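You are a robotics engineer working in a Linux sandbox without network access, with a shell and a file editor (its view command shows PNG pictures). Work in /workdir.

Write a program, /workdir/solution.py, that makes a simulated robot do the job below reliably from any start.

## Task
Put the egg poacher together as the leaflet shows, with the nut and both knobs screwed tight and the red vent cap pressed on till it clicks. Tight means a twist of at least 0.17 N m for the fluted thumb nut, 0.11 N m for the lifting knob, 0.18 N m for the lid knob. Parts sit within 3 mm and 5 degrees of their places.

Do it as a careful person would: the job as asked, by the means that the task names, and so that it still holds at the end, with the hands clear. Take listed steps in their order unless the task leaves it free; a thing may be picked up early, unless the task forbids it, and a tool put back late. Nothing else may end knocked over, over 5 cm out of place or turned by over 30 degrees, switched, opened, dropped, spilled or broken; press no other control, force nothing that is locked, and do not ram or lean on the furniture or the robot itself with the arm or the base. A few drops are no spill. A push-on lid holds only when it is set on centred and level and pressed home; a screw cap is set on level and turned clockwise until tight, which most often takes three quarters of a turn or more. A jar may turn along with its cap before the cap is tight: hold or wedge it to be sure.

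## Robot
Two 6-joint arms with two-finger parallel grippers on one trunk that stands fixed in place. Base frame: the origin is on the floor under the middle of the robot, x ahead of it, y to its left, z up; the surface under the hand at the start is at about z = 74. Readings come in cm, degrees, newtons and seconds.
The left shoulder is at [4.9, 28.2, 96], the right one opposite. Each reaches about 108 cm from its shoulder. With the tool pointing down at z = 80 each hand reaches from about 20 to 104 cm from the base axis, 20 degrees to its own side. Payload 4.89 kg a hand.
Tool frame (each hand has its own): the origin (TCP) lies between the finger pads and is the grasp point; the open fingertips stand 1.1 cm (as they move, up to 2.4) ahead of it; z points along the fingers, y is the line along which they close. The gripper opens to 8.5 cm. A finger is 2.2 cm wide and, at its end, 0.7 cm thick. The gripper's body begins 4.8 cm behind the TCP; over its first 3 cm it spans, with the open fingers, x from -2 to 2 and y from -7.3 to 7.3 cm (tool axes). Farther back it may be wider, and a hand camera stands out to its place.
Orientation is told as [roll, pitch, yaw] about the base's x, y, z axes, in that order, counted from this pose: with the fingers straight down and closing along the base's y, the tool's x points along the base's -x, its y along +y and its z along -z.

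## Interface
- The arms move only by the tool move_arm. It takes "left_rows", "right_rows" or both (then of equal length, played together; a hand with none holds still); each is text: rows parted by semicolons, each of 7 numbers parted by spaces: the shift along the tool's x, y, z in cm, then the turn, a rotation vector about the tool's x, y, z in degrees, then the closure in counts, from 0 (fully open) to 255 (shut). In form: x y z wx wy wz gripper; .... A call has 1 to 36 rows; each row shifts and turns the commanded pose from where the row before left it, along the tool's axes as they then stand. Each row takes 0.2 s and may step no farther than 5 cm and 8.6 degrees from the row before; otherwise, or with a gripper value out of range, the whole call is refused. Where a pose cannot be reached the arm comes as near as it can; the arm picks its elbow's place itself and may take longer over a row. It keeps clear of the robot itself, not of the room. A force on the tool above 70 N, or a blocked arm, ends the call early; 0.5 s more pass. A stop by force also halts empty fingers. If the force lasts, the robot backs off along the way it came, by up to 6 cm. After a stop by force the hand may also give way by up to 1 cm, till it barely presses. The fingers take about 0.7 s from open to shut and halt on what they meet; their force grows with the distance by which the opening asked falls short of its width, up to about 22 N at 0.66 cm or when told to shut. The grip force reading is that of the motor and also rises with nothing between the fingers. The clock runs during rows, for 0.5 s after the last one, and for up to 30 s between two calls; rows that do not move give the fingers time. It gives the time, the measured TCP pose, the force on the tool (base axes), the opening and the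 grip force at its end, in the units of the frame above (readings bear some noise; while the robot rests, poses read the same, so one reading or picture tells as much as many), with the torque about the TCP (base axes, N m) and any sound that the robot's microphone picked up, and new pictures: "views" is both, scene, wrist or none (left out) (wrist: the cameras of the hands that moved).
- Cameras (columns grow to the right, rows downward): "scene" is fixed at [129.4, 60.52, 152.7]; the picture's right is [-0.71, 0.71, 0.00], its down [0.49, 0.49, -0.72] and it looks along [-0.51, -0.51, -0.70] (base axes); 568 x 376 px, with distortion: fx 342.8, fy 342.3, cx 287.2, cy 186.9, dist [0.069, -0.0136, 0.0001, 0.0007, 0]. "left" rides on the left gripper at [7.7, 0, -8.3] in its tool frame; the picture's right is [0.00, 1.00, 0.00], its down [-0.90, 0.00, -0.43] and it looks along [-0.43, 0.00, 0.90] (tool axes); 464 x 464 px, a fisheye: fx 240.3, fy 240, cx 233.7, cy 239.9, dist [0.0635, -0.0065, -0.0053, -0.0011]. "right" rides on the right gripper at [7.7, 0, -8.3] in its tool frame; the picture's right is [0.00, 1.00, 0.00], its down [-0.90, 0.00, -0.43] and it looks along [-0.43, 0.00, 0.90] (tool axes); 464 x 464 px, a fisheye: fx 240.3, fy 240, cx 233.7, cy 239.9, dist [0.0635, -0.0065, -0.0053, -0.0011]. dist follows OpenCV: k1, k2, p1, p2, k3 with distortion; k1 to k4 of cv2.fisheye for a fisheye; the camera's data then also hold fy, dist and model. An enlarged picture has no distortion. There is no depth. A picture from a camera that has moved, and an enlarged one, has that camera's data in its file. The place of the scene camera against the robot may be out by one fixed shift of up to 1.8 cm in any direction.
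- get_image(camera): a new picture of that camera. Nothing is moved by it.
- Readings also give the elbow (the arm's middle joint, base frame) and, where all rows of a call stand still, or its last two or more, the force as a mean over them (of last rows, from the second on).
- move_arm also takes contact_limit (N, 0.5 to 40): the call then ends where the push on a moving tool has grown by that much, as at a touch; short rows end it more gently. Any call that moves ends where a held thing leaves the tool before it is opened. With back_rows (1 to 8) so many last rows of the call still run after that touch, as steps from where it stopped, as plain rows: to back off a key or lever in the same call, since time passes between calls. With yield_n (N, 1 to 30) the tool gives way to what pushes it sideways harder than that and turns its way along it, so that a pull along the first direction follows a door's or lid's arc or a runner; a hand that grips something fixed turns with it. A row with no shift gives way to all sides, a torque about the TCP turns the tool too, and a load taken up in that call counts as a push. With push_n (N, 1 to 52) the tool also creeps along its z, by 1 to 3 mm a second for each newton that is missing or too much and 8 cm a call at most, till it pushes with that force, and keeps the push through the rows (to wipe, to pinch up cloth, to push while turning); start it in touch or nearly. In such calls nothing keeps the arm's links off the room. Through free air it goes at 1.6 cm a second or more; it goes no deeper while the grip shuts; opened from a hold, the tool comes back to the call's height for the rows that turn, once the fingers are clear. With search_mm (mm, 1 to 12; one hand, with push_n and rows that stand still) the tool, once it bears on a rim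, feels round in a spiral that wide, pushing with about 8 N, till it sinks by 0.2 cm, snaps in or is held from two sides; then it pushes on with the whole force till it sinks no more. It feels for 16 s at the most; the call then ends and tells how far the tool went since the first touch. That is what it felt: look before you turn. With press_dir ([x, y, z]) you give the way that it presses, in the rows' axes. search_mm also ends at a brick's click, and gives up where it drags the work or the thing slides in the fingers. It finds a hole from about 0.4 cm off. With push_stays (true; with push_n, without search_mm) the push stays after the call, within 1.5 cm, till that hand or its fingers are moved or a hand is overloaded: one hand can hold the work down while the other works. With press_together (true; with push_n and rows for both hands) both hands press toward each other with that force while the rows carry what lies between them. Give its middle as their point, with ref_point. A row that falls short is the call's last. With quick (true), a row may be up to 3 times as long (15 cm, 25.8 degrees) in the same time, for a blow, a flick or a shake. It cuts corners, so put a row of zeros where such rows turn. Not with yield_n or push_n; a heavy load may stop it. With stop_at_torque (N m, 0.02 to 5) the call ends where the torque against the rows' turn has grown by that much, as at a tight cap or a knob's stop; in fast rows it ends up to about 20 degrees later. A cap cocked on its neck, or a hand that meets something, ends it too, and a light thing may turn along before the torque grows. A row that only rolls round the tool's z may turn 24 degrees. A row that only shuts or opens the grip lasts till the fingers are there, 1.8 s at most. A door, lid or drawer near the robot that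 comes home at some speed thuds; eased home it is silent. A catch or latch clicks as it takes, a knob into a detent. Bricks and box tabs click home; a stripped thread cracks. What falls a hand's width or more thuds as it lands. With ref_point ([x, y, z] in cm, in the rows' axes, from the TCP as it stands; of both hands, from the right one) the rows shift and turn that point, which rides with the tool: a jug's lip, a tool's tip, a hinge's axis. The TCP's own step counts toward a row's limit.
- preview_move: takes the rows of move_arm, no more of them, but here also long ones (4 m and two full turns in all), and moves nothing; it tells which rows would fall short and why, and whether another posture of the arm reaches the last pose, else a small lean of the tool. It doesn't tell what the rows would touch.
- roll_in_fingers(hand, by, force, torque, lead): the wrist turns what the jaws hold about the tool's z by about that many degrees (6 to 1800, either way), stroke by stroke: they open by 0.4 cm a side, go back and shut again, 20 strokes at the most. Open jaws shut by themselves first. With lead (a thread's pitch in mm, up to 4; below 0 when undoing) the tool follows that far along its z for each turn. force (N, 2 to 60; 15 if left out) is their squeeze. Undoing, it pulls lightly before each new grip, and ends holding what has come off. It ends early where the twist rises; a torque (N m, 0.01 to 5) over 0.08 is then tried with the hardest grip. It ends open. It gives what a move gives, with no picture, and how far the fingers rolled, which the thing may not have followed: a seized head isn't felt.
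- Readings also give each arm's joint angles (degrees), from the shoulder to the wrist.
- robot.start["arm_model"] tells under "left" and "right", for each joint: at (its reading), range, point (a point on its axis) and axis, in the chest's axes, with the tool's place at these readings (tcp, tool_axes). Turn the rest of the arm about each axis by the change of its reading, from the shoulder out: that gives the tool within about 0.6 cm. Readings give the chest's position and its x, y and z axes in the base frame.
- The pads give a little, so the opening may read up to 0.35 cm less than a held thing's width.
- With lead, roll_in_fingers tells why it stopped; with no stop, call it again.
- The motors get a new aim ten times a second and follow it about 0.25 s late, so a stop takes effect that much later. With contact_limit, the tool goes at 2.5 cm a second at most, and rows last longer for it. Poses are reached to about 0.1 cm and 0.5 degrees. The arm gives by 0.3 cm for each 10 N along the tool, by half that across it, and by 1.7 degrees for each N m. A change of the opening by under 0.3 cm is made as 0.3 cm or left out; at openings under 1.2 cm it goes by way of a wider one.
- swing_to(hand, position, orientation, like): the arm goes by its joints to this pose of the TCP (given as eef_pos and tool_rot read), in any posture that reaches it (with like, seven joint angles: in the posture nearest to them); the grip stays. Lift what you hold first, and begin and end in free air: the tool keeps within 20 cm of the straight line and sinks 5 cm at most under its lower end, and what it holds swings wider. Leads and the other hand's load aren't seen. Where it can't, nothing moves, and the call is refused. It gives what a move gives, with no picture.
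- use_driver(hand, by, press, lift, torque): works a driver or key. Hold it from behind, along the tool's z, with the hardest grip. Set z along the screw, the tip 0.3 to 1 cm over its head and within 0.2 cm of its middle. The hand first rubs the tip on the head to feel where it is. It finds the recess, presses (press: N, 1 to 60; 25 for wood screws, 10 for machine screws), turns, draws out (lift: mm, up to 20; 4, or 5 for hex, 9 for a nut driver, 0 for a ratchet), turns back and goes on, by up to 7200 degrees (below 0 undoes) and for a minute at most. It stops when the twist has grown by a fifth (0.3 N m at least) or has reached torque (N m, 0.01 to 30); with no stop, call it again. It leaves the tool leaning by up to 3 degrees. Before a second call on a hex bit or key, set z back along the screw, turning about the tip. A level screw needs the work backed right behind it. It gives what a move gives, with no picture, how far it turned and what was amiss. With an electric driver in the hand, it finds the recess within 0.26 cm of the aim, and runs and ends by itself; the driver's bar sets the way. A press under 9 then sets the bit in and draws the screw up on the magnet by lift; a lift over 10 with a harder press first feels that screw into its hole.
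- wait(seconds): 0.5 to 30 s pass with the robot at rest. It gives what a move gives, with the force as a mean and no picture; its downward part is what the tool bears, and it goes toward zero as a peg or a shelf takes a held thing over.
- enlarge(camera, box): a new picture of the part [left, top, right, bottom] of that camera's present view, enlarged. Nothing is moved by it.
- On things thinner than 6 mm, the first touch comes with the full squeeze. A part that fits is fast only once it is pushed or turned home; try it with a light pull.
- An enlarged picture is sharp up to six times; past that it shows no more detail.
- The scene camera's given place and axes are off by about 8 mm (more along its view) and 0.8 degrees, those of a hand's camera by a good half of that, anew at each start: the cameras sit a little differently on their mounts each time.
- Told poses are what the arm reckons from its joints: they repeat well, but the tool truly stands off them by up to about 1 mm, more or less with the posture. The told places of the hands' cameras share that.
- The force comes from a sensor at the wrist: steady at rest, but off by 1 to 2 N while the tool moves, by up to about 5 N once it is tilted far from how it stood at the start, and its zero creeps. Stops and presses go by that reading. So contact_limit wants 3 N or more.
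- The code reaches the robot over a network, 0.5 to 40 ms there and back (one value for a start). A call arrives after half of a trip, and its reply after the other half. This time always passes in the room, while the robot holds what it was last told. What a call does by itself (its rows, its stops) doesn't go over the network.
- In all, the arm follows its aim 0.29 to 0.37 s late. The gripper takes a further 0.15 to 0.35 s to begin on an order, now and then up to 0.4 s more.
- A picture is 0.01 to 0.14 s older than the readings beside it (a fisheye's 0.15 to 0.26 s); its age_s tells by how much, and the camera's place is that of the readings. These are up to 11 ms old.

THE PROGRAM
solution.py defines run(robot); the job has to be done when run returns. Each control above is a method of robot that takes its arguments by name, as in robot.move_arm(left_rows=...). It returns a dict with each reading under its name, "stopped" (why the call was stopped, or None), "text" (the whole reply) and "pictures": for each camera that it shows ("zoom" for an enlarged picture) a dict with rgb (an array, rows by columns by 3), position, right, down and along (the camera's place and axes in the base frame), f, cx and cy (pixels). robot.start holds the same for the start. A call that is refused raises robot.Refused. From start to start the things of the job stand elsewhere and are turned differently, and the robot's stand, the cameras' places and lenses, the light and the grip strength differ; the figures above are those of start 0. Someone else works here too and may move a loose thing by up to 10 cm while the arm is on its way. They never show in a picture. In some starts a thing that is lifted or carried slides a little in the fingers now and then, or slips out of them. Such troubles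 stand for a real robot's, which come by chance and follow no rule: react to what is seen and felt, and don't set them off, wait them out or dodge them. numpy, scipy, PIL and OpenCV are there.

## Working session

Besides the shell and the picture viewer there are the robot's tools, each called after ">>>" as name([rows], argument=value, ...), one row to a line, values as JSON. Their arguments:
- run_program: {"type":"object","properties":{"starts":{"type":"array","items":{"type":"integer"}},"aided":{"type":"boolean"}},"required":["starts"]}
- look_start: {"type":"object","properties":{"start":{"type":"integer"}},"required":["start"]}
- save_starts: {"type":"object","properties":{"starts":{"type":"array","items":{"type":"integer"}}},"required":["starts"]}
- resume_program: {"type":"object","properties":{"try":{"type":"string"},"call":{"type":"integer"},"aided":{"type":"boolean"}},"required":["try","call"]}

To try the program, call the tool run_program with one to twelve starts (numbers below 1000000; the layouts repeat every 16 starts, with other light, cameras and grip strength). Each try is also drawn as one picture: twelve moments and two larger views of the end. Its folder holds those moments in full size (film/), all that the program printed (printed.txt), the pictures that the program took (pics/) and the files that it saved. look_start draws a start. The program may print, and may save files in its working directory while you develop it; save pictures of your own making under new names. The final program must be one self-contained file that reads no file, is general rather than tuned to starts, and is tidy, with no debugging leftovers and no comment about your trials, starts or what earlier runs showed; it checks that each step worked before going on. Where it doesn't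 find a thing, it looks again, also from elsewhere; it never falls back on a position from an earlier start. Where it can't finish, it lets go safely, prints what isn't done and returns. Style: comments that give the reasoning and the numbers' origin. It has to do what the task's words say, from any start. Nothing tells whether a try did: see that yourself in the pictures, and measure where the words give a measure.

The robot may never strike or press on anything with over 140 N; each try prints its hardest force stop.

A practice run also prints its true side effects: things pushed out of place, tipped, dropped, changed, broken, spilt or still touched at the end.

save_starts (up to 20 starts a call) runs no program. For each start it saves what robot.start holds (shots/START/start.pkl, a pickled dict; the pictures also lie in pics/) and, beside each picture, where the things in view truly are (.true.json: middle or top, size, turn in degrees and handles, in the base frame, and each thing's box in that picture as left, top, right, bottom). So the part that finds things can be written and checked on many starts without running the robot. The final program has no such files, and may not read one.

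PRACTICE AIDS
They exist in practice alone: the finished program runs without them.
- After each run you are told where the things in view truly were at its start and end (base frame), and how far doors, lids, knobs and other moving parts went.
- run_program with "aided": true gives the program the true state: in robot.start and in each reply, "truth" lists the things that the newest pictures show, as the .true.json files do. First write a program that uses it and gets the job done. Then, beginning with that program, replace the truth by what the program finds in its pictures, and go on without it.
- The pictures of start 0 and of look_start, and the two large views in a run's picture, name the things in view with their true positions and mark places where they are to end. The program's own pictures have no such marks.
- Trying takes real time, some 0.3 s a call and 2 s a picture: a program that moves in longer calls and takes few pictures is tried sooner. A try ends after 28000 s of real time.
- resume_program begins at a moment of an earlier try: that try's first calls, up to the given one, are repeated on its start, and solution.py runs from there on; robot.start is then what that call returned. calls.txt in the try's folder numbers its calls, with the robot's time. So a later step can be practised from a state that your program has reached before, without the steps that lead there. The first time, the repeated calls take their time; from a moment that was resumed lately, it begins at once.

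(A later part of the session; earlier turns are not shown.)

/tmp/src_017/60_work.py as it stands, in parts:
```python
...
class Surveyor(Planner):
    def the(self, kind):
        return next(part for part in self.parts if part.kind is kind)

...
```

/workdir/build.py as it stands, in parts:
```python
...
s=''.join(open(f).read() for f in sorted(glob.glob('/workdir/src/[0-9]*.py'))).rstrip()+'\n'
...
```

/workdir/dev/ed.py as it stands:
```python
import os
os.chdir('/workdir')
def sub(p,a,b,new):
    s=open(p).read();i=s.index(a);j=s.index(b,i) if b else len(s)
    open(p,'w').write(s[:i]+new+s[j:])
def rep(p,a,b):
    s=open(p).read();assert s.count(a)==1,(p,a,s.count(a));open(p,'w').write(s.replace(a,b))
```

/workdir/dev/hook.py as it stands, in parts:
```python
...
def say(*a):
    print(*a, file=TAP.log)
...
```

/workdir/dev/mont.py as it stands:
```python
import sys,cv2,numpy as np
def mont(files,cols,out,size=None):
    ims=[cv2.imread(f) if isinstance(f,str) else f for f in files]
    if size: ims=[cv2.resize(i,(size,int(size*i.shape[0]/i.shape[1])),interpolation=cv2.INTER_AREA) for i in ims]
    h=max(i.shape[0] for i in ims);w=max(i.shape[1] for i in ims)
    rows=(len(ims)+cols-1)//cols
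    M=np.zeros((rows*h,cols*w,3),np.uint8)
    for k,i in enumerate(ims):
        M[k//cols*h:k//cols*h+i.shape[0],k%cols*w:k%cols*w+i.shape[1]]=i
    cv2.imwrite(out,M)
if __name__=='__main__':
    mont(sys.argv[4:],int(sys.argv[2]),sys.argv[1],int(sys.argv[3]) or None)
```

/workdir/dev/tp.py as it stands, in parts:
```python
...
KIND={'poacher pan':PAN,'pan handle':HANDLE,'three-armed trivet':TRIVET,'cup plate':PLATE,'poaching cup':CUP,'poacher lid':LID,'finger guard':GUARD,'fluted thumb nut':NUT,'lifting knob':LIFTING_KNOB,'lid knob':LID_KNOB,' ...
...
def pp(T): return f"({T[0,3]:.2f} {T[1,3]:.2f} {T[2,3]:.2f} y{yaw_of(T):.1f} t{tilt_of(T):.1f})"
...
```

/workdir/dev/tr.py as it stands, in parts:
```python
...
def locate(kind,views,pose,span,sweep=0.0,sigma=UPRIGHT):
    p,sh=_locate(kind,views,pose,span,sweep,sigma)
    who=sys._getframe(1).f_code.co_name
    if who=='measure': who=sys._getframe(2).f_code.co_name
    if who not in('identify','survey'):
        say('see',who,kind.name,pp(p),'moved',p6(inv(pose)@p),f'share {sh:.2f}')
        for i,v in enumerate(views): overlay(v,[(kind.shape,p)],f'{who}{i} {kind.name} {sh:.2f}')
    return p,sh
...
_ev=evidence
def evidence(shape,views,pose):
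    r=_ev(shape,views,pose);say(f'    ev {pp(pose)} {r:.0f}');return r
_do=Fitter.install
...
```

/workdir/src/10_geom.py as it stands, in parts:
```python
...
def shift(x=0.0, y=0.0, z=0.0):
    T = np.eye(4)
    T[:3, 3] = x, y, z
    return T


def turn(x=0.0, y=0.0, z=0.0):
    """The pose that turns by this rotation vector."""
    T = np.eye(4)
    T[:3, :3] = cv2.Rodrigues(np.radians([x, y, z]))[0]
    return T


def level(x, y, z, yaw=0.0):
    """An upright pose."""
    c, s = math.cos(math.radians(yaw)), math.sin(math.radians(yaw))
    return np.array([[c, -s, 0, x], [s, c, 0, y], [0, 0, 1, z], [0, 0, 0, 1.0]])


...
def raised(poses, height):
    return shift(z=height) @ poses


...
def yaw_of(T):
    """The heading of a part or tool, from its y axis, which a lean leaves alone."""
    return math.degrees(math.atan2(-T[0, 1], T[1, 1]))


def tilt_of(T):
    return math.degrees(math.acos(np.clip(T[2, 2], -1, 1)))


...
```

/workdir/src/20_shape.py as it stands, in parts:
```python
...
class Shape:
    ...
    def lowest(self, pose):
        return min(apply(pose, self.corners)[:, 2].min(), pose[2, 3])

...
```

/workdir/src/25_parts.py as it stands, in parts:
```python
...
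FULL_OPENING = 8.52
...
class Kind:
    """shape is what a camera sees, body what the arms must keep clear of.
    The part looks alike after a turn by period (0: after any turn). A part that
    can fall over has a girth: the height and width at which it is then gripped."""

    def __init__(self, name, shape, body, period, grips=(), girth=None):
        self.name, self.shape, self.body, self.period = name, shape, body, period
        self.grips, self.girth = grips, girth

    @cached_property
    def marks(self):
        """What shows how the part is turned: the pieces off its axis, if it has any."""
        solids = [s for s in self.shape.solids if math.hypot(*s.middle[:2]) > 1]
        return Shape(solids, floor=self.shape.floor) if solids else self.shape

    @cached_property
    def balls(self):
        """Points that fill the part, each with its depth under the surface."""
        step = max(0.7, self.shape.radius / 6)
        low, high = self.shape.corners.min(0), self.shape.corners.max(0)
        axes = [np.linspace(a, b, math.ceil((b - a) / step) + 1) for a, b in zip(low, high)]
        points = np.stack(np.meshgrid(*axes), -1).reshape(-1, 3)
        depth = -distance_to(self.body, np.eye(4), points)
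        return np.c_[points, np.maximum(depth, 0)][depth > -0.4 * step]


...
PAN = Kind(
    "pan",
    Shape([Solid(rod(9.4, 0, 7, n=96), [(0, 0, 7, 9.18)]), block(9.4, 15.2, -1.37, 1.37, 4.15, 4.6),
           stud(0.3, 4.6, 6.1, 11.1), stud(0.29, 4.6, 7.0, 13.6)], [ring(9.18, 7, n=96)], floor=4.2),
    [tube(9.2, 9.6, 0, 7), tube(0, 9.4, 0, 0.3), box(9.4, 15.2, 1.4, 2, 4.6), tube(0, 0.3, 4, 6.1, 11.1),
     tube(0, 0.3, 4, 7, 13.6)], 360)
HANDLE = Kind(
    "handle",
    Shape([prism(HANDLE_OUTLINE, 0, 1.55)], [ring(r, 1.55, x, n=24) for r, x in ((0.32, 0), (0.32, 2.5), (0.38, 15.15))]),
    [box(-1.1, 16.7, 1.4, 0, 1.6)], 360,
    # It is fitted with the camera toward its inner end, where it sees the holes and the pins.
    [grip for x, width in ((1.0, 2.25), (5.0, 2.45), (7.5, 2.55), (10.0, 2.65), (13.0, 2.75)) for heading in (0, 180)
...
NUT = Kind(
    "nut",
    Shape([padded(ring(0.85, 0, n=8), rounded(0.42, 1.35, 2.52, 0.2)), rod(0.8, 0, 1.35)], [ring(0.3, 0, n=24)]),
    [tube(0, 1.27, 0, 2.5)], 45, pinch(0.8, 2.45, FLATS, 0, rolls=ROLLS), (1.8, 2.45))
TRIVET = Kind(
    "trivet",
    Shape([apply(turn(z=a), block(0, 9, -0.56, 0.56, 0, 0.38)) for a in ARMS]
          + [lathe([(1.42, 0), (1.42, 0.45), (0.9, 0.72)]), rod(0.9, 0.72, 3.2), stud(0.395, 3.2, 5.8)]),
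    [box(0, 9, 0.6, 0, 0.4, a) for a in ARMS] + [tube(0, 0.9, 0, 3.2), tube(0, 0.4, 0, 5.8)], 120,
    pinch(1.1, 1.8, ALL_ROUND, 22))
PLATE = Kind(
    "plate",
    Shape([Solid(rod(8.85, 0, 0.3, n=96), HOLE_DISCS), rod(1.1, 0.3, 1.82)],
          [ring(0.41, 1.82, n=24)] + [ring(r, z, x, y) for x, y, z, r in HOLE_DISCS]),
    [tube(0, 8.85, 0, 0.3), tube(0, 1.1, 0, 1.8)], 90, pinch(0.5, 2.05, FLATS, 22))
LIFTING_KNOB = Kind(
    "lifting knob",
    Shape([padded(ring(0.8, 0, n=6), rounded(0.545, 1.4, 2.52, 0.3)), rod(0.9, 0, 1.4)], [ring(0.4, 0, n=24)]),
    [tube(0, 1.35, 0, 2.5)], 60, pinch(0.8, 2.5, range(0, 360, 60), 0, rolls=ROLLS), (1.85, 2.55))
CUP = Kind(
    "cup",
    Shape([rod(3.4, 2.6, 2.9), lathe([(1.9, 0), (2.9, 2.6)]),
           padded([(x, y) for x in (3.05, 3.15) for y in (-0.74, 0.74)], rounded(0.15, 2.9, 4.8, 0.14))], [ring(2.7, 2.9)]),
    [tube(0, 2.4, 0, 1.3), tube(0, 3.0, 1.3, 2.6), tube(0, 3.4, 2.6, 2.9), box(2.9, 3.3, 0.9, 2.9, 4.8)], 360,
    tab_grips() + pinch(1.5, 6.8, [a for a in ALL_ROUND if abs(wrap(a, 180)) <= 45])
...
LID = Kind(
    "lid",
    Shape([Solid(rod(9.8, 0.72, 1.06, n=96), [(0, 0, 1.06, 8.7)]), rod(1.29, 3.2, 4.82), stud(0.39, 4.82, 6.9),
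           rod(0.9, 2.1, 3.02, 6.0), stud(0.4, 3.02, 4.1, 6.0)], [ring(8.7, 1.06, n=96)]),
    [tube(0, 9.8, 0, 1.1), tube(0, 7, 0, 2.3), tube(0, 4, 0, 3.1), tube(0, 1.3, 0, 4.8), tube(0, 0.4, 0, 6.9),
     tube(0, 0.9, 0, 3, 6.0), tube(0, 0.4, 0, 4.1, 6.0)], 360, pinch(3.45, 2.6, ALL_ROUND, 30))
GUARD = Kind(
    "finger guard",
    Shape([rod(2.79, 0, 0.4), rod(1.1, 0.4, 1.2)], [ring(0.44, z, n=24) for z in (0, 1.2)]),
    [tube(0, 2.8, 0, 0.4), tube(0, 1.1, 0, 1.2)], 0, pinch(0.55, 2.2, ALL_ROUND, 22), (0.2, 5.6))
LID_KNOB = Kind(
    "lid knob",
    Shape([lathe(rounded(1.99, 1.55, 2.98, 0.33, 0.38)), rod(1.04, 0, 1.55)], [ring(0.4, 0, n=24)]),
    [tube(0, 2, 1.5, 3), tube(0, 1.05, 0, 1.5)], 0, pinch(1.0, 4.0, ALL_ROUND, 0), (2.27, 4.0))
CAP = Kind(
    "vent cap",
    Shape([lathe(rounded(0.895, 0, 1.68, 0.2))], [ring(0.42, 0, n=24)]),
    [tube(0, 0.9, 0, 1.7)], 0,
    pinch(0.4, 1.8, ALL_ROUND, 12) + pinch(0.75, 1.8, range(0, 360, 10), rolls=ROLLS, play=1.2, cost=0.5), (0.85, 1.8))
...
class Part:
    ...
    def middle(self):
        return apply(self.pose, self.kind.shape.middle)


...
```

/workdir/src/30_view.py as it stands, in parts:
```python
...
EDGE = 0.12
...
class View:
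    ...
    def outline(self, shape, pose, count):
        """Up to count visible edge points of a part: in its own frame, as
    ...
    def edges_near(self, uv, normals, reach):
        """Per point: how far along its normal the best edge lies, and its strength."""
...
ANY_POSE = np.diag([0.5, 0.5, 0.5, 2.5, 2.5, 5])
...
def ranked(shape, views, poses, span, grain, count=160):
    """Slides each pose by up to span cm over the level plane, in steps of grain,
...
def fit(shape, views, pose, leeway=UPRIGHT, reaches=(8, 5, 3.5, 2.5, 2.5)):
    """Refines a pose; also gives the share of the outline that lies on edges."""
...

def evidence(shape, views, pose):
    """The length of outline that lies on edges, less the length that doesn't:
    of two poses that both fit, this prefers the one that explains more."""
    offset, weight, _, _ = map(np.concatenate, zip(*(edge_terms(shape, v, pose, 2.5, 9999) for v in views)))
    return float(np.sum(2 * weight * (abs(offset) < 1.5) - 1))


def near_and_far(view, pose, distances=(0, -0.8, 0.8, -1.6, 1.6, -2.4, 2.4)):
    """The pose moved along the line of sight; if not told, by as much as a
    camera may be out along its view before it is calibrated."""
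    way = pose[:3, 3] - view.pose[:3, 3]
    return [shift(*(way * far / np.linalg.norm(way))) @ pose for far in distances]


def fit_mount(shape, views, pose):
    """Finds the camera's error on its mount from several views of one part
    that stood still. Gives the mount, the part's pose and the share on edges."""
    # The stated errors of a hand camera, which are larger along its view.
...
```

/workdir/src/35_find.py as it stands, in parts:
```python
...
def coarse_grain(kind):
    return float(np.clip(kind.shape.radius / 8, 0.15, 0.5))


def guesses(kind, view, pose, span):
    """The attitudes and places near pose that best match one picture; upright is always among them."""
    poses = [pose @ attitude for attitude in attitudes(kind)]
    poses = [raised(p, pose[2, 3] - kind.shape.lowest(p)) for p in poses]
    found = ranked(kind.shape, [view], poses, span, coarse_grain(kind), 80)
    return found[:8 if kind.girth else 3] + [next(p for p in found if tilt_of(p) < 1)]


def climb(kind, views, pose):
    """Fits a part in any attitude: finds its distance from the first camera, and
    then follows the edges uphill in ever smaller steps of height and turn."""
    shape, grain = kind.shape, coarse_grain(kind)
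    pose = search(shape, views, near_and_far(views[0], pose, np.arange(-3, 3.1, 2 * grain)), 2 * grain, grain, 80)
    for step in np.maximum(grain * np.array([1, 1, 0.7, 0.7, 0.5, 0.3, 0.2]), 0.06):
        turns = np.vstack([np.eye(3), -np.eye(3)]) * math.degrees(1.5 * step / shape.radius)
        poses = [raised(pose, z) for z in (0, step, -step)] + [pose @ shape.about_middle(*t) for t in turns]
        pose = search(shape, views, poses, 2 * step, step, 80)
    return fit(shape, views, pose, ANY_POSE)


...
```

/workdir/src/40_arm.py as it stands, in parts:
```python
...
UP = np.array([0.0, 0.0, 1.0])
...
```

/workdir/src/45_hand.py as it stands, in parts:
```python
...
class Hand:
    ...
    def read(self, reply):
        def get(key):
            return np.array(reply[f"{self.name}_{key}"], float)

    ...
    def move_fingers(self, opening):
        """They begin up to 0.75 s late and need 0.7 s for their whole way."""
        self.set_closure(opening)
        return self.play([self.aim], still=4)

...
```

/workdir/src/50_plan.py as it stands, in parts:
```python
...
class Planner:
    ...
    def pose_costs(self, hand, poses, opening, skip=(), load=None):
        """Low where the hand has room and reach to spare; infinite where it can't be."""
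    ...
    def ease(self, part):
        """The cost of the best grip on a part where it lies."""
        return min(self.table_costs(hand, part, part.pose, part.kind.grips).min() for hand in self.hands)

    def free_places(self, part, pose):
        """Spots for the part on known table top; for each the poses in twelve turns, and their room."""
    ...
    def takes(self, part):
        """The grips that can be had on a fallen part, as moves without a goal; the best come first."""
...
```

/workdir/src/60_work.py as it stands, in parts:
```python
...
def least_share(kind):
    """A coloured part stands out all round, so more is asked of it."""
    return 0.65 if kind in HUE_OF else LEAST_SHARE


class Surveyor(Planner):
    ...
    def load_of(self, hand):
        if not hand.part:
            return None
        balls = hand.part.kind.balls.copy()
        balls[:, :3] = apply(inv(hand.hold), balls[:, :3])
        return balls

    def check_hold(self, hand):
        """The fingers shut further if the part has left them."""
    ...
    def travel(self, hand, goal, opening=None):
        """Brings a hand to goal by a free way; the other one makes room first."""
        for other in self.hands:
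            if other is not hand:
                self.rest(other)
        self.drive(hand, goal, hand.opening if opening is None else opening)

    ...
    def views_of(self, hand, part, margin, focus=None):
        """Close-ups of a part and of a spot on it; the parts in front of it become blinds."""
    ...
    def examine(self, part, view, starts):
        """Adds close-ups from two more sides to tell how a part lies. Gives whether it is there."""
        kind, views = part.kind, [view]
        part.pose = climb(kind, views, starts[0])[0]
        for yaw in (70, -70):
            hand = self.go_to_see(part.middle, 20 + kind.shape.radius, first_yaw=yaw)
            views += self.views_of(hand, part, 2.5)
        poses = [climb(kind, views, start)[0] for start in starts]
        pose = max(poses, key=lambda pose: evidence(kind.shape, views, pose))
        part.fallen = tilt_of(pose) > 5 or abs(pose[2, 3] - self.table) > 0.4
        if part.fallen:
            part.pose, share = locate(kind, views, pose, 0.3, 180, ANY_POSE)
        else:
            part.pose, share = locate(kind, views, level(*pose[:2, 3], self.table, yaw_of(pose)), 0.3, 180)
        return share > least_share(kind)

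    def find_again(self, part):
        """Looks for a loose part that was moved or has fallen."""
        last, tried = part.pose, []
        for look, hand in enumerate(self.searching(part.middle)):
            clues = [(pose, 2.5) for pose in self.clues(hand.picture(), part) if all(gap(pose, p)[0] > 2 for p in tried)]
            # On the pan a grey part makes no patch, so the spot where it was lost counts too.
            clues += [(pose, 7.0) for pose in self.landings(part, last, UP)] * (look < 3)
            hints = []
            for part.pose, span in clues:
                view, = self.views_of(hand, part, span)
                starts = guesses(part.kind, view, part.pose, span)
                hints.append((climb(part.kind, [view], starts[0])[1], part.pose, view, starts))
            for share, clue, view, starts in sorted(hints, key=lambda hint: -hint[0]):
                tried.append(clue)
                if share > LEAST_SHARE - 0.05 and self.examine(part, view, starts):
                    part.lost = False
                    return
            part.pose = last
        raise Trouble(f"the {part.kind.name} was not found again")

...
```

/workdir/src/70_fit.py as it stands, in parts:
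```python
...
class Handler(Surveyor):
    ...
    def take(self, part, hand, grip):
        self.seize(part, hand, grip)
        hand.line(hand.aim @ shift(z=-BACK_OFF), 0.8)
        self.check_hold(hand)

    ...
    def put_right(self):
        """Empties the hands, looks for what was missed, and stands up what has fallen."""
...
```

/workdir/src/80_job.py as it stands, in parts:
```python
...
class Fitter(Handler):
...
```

View /workdir/runs/022_start6/film.png

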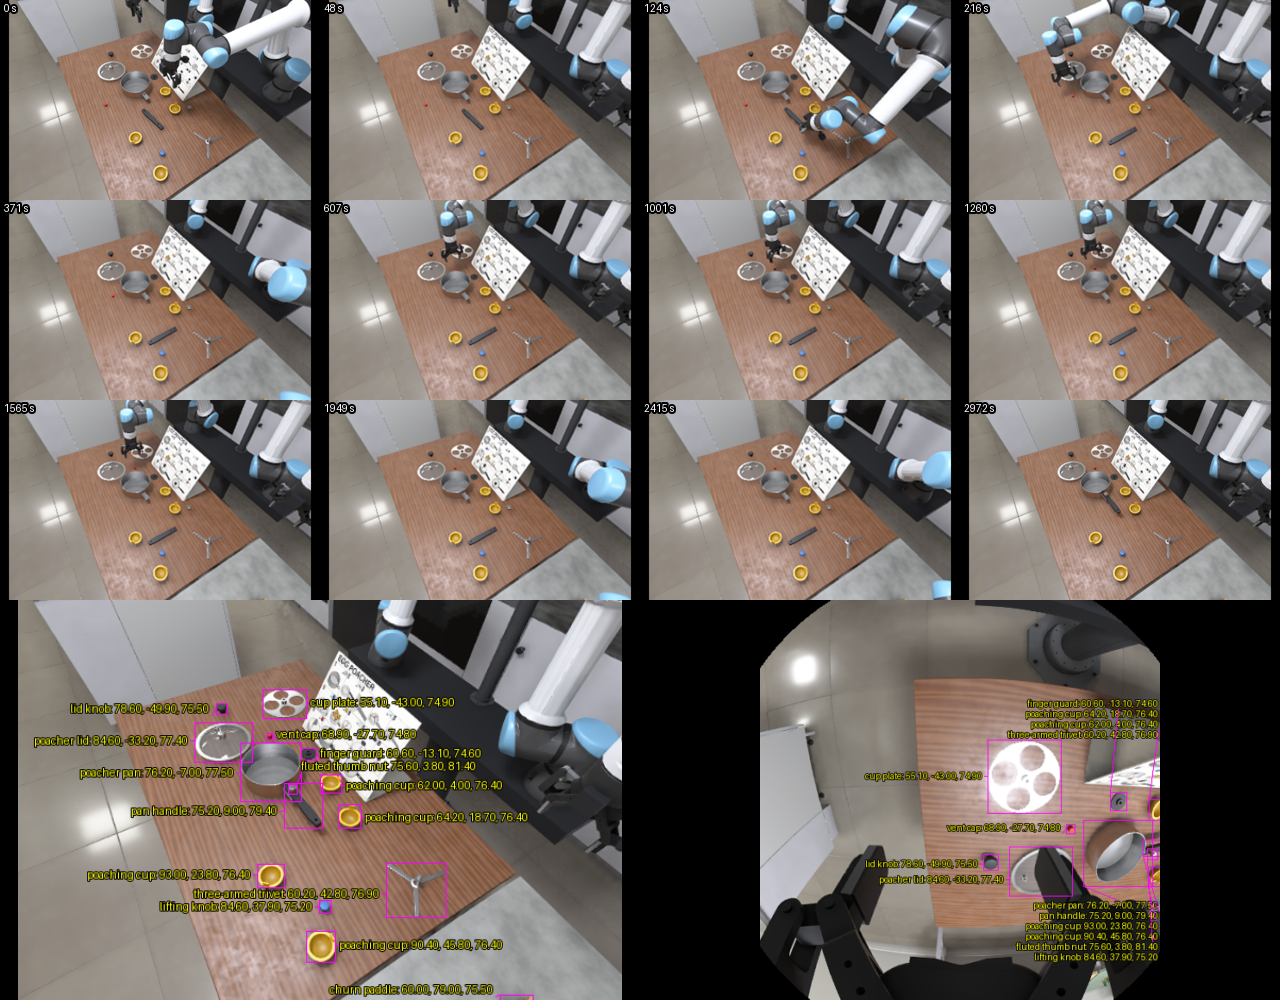

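```bash
cd /workdir; python3 dev/mont.py pics/m.png 3 440 $(ls runs/022_start6/ov_*_examine*.jpg | head -6)
```

```text
(no output)
```

View /workdir/pics/m.png

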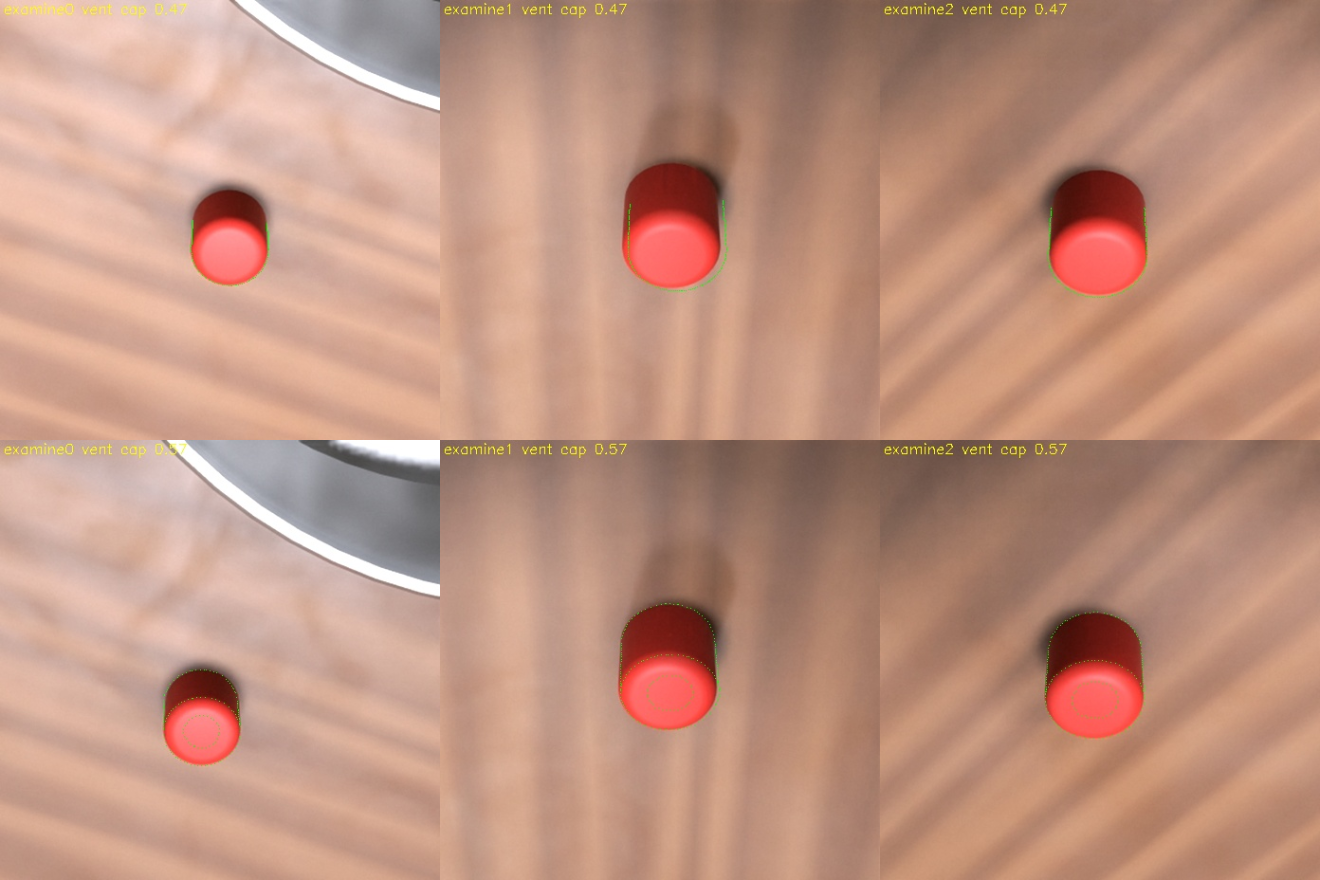

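```bash
cd /workdir; python3 - <<'E'
exec(open('/workdir/dev/ed.py').read())
sub('src/30_view.py','def evidence(','def near_and_far','''def evidence(shape, views, pose):
    """The length of outline that lies on edges, less the length that doesn't, and
    their share: of two poses that both fit, this prefers the one that explains more.
    The bore counts threefold, since it alone tells a part's foot from its top."""
    met, weights = [np.zeros(1)], [np.ones(1)]
    for view in views:
        # Views from different postures disagree by up to a millimetre.
        points, uv, normals = view.outline(shape, fit(shape, [view], pose, np.eye(6, 3) * 0.1, (5, 3))[0], 9999)
        if len(points):
            offset, strength = view.edges_near(uv, normals, 2.5)
            met.append(np.clip(2 * strength / EDGE - 0.6, 0, 1) * (abs(offset) < 1.5))
            weights.append(1 + 2 * (np.hypot(points[:, 0], points[:, 1]) < 0.5))
    met, weights = np.concatenate(met), np.concatenate(weights)
    return float(weights @ (2 * met - 1)), float(met.mean())


''')
rep('src/25_parts.py','''    @cached_property
    def balls(self):''','''    @cached_property
    def whole(self):
        """The shape down to its foot, so that all attitudes are judged alike."""
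        shape = copy.copy(self.shape)
        shape.floor = -1
        return shape

    @cached_property
    def balls(self):''')
rep('src/35_find.py','ranked(kind.shape, [view]','ranked(kind.whole, [view]')
rep('src/35_find.py','shape, grain = kind.shape, coarse_grain(kind)','shape, grain = kind.whole, coarse_grain(kind)')
sub('src/60_work.py','            views += self.views_of(hand, part, 2.5)','    def find_again','''            views += self.views_of(hand, part, 5.0)
        pose = max((climb(kind, views, start)[0] for start in starts), key=lambda pose: evidence(kind.whole, views, pose))
        part.fallen = tilt_of(pose) > 5 or abs(pose[2, 3] - self.table) > 0.4
        if part.fallen:
            part.pose, _ = locate(kind, views, pose, 0.3, 180, ANY_POSE)
        else:
            part.pose, _ = locate(kind, views, level(*pose[:2, 3], self.table, yaw_of(pose)), 0.3, 180)
        return evidence(kind.shape, views, part.pose)[1] > least_share(kind)

''')
rep('src/60_work.py','view, = self.views_of(hand, part, span)','view, = self.views_of(hand, part, span + 2.5)')
rep('dev/tr.py',"say(f'    ev {pp(pose)} {r:.0f}')","say(f'    ev {pp(pose)} {r[0]:.0f} {r[1]:.2f}')")
open('dev/x9.py','w').write('''
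# drop test: drop each part, try to find it; save what was seen
NAME={v:k for k,v in KIND.items()}
def truths(kind):
    return [(t['centre'],t.get('tilt'),t['yaw'],t['foot_top_z']) for t in TAP.last.get('truth',[]) if t['name']==NAME[kind]]
_ex=Fitter.examine;CASES=[]
def examine(W,part,view,starts):
    got=[view];vo=W.views_of
    def v2(*a):
        r=vo(*a);got.extend(r);return r
    W.views_of=v2;clue=part.pose
    try: r=_ex(W,part,view,starts)
    finally: del W.views_of
    say('TRUTH',truths(part.kind))
    pickle.dump((part.kind.name,clue,[(v.lens,v.rgb,v.pose,[(s.corners,s.windows,T) for s,T in v.blinds]) for v in got],part.pose,r,truths(part.kind)),open(f'case_{TAP.n}.pkl','wb'))
    return r
Fitter.examine=examine
_se=Fitter.searching
Fitter.searching=lambda W,p:itertools.islice(_se(W,p),2)
def drop(W,part,over,lean,rng):
    moves=W.takes(part);m=moves[0];h=m.hand
    W.take(part,h,m.grip)
    for _ in range(200):
        if over is None:
            pl=[p for p in W.free_places(part,part.pose) if p[2].max()>5] or W.free_places(part,part.pose);xy=pl[rng.integers(len(pl))][0];z=W.table+8
        else: xy=over[:2,3]+rng.uniform(-7,7,2);z=over[2,3]+2
        T=shift(*xy,z)@level(0,0,0,rng.uniform(0,360))@turn(*(lean*h.grip.hold[:3,1]*rng.choice([-1,1])))@shift(*-part.kind.shape.middle[:2])
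        T=raised(T,z-part.kind.shape.lowest(T))
        if W.pose_costs(h,(T@h.hold)[None],FULL_OPENING,[part],W.load_of(h))[0]<1: break
    else: say('no drop pose');T=h.held_pose
    W.travel(h,T@h.hold);h.move_fingers(FULL_OPENING);h.move_fingers(0);say('DROPPED',part.kind.name,pp(T))
    try: W.check_hold(h)
    except Trouble: pass
def assemble(W):
    rng=np.random.default_rng(int(W.the(PAN).pose[0,3]*10));W.random=rng
    for kind,over,lean in PLAN:
        part=min((p for p in W.parts if p.kind is kind and not p.fallen),key=W.ease)
        say('STEP',0,'DROP',kind.name,over and over.name,lean)
        if W.ease(part)>3: continue
        try:
            drop(W,part,over and raised(W.the(over).pose,8),lean,rng)
            for k in range(3):
                try: W.put_right();say('RECOVERED',kind.name,pp(part.pose),truths(kind));break
                except Trouble as e:
                    if 'not found' in str(e) or k==2: raise
        except Trouble as e:
            say('GAVE UP',kind.name,e,truths(kind))
            for h in W.hands:
                if h.part: h.move_fingers(FULL_OPENING);h.part=None
            part.lost=part.fallen=False
            t=truths(kind)
            if t and kind is not CUP: part.pose=level(*t[0][0][:2],W.table)
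Fitter.assemble=assemble
PLAN=[(CAP,None,60),(NUT,None,60),(LIFTING_KNOB,None,60),(LID_KNOB,None,60),(GUARD,None,60),(CUP,None,60),(CUP,PAN,0),(NUT,PAN,0),(HANDLE,PAN,0),(TRIVET,PAN,0),(PLATE,PAN,0),(LID,PAN,0),(GUARD,LID,0),(LID_KNOB,LID,0)]
''')
E
python3 build.py hook tr x9
```

```text
(no output)
```

>>> run_program(starts=[14,8], aided=true)

```text
start 14: the program crashed; ended at 336 s after 167 calls; force stops 0; side effects: none; picture: runs/023_start14/film.png
truly, at the start (base frame, cm): poacher pan middle [67.2, -4.6, 77.5], turned 91.0 degrees; pan handle middle [85.8, 1.5, 74.8], turned -77.0 degrees; three-armed trivet middle [37.7, 32.1, 76.9], turned 4.0 degrees; cup plate middle [43.9, -44.5, 74.9], turned -146.0 degrees; poaching cup middle [52.0, 6.1, 76.4], turned 169.0 degrees; poaching cup middle [52.3, 32.9, 76.4], turned -105.0 degrees; poaching cup middle [73.3, 17.3, 76.4], turned -88.0 degrees; poaching cup middle [81.1, 45.8, 76.4], turned -70.0 degrees; poacher lid middle [76.6, -38.7, 77.4], turned -168.0 degrees; finger guard middle [50.0, -6.5, 74.6], turned -161.0 degrees; fluted thumb nut middle [60.0, 40.8, 75.2], turned 67.0 degrees; lifting knob middle [61.1, 23.5, 75.2], turned 26.0 degrees; lid knob middle [65.3, -57.6, 75.5], turned -107.0 degrees; vent cap middle [56.0, 16.0, 74.8], turned -112.0 degrees; leaflet middle [34.3, -3.3, 87.3], turned 90.0 degrees
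truly, at the end (base frame, cm): poacher pan middle [67.2, -4.6, 77.5], turned 91.0 degrees; pan handle middle [85.8, 1.5, 74.8], turned -77.0 degrees; three-armed trivet middle [37.7, 32.1, 76.9], turned 4.0 degrees; cup plate middle [43.9, -44.5, 74.9], turned -146.0 degrees; poaching cup middle [52.0, 6.1, 76.4], turned 169.0 degrees; poaching cup middle [52.3, 32.9, 76.4], turned -105.0 degrees; poaching cup middle [73.3, 17.3, 76.4], turned -88.0 degrees; poaching cup middle [81.1, 45.8, 76.4], turned -70.0 degrees; poacher lid middle [76.6, -38.7, 77.4], turned -168.0 degrees; finger guard middle [50.0, -6.5, 74.6], turned -161.0 degrees; fluted thumb nut middle [53.1, -25.7, 75.3], turned 92.0 degrees; lifting knob middle [61.1, 23.5, 75.2], turned 26.0 degrees; lid knob middle [65.3, -57.6, 75.5], turned -107.0 degrees; vent cap middle [81.3, 24.3, 74.8], turned -52.0 degrees; leaflet middle [34.3, -3.3, 87.3], turned 90.0 degrees
Traceback (most recent call last):
  File "solution.py", line 2433, in run
    _run(robot)
    ~~~~^^^^^^^
  File "solution.py", line 2317, in run
    fitter.assemble()
    ~~~~~~~~~~~~~~~^^
  File "solution.py", line 2476, in assemble
    try: W.put_right();say('RECOVERED',kind.name,pp(part.pose),truths(kind));break
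         ~~~~~~~~~~~^^
  File "solution.py", line 2370, in g
    try: r=f(self,*a,**k)
           ~^^^^^^^^^^^^^
  File "solution.py", line 1903, in put_right
    self.find_again(part)
    ~~~~~~~~~~~~~~~^^^^^^
  File "solution.py", line 2370, in g
    try: r=f(self,*a,**k)
           ~^^^^^^^^^^^^^
  File "solution.py", line 1743, in find_again
    starts = guesses(part.kind, view, part.pose, span)
  File "solution.py", line 865, in guesses
    return found[:8 if kind.girth else 3] + [next(p for p in found if tilt_of(p) < 1)]
                                             ~~~~^^^^^^^^^^^^^^^^^^^^^^^^^^^^^^^^^^^^
StopIteration

start 8: the program ran to its end; ended at 1199 s after 493 calls; force stops 0; side effects: none; picture: runs/023_start8/film.png
truly, at the start (base frame, cm): poacher pan middle [56.3, 18.0, 77.5], turned 87.0 degrees; pan handle middle [62.9, 57.8, 74.8], turned -4.0 degrees; three-armed trivet middle [39.4, 55.8, 76.9], turned -156.0 degrees; cup plate middle [40.4, -17.1, 74.9], turned -113.0 degrees; poaching cup middle [65.3, 36.8, 76.4], turned 77.0 degrees; poaching cup middle [63.9, 48.0, 76.4], turned 130.0 degrees; poaching cup middle [87.5, 22.9, 76.4], turned 175.0 degrees; poaching cup middle [72.3, 68.9, 76.4], turned 103.0 degrees; poacher lid middle [73.2, -8.7, 77.4], turned -165.0 degrees; finger guard middle [49.4, -1.1, 74.6], turned 88.0 degrees; fluted thumb nut middle [77.4, 41.0, 75.2], turned -164.0 degrees; lifting knob middle [49.4, 36.3, 75.2], turned -72.0 degrees; lid knob middle [61.5, -25.2, 75.5], turned 74.0 degrees; vent cap middle [74.6, 12.3, 74.8], turned 149.0 degrees; leaflet middle [30.9, 20.8, 87.3], turned 90.0 degrees
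truly, at the end (base frame, cm): poacher pan middle [56.2, 18.0, 77.5], turned 87.0 degrees; pan handle middle [56.8, 14.8, 75.3], turned 59.0 degrees; three-armed trivet middle [47.9, 46.1, 76.9], turned -39.0 degrees; cup plate middle [41.6, -15.2, 74.9], turned -89.0 degrees; poaching cup middle [65.3, 36.8, 76.4], turned 77.0 degrees; poaching cup middle [63.9, 48.0, 76.4], turned 130.0 degrees; poaching cup middle [53.7, -3.2, 76.4], turned 27.0 degrees; poaching cup middle [72.3, 68.9, 76.4], turned 103.0 degrees; poacher lid middle [47.2, 23.2, 81.5], turned 149.0 degrees; finger guard middle [68.7, 26.8, 74.6], turned 6.0 degrees; fluted thumb nut middle [75.3, 31.6, 75.3], turned -58.0 degrees; lifting knob middle [77.6, 17.8, 75.2], turned -131.0 degrees; lid knob middle [73.7, 47.7, 75.6], turned 68.0 degrees; vent cap middle [66.9, 15.1, 74.9], turned 112.0 degrees
The egg poacher is put together.
```

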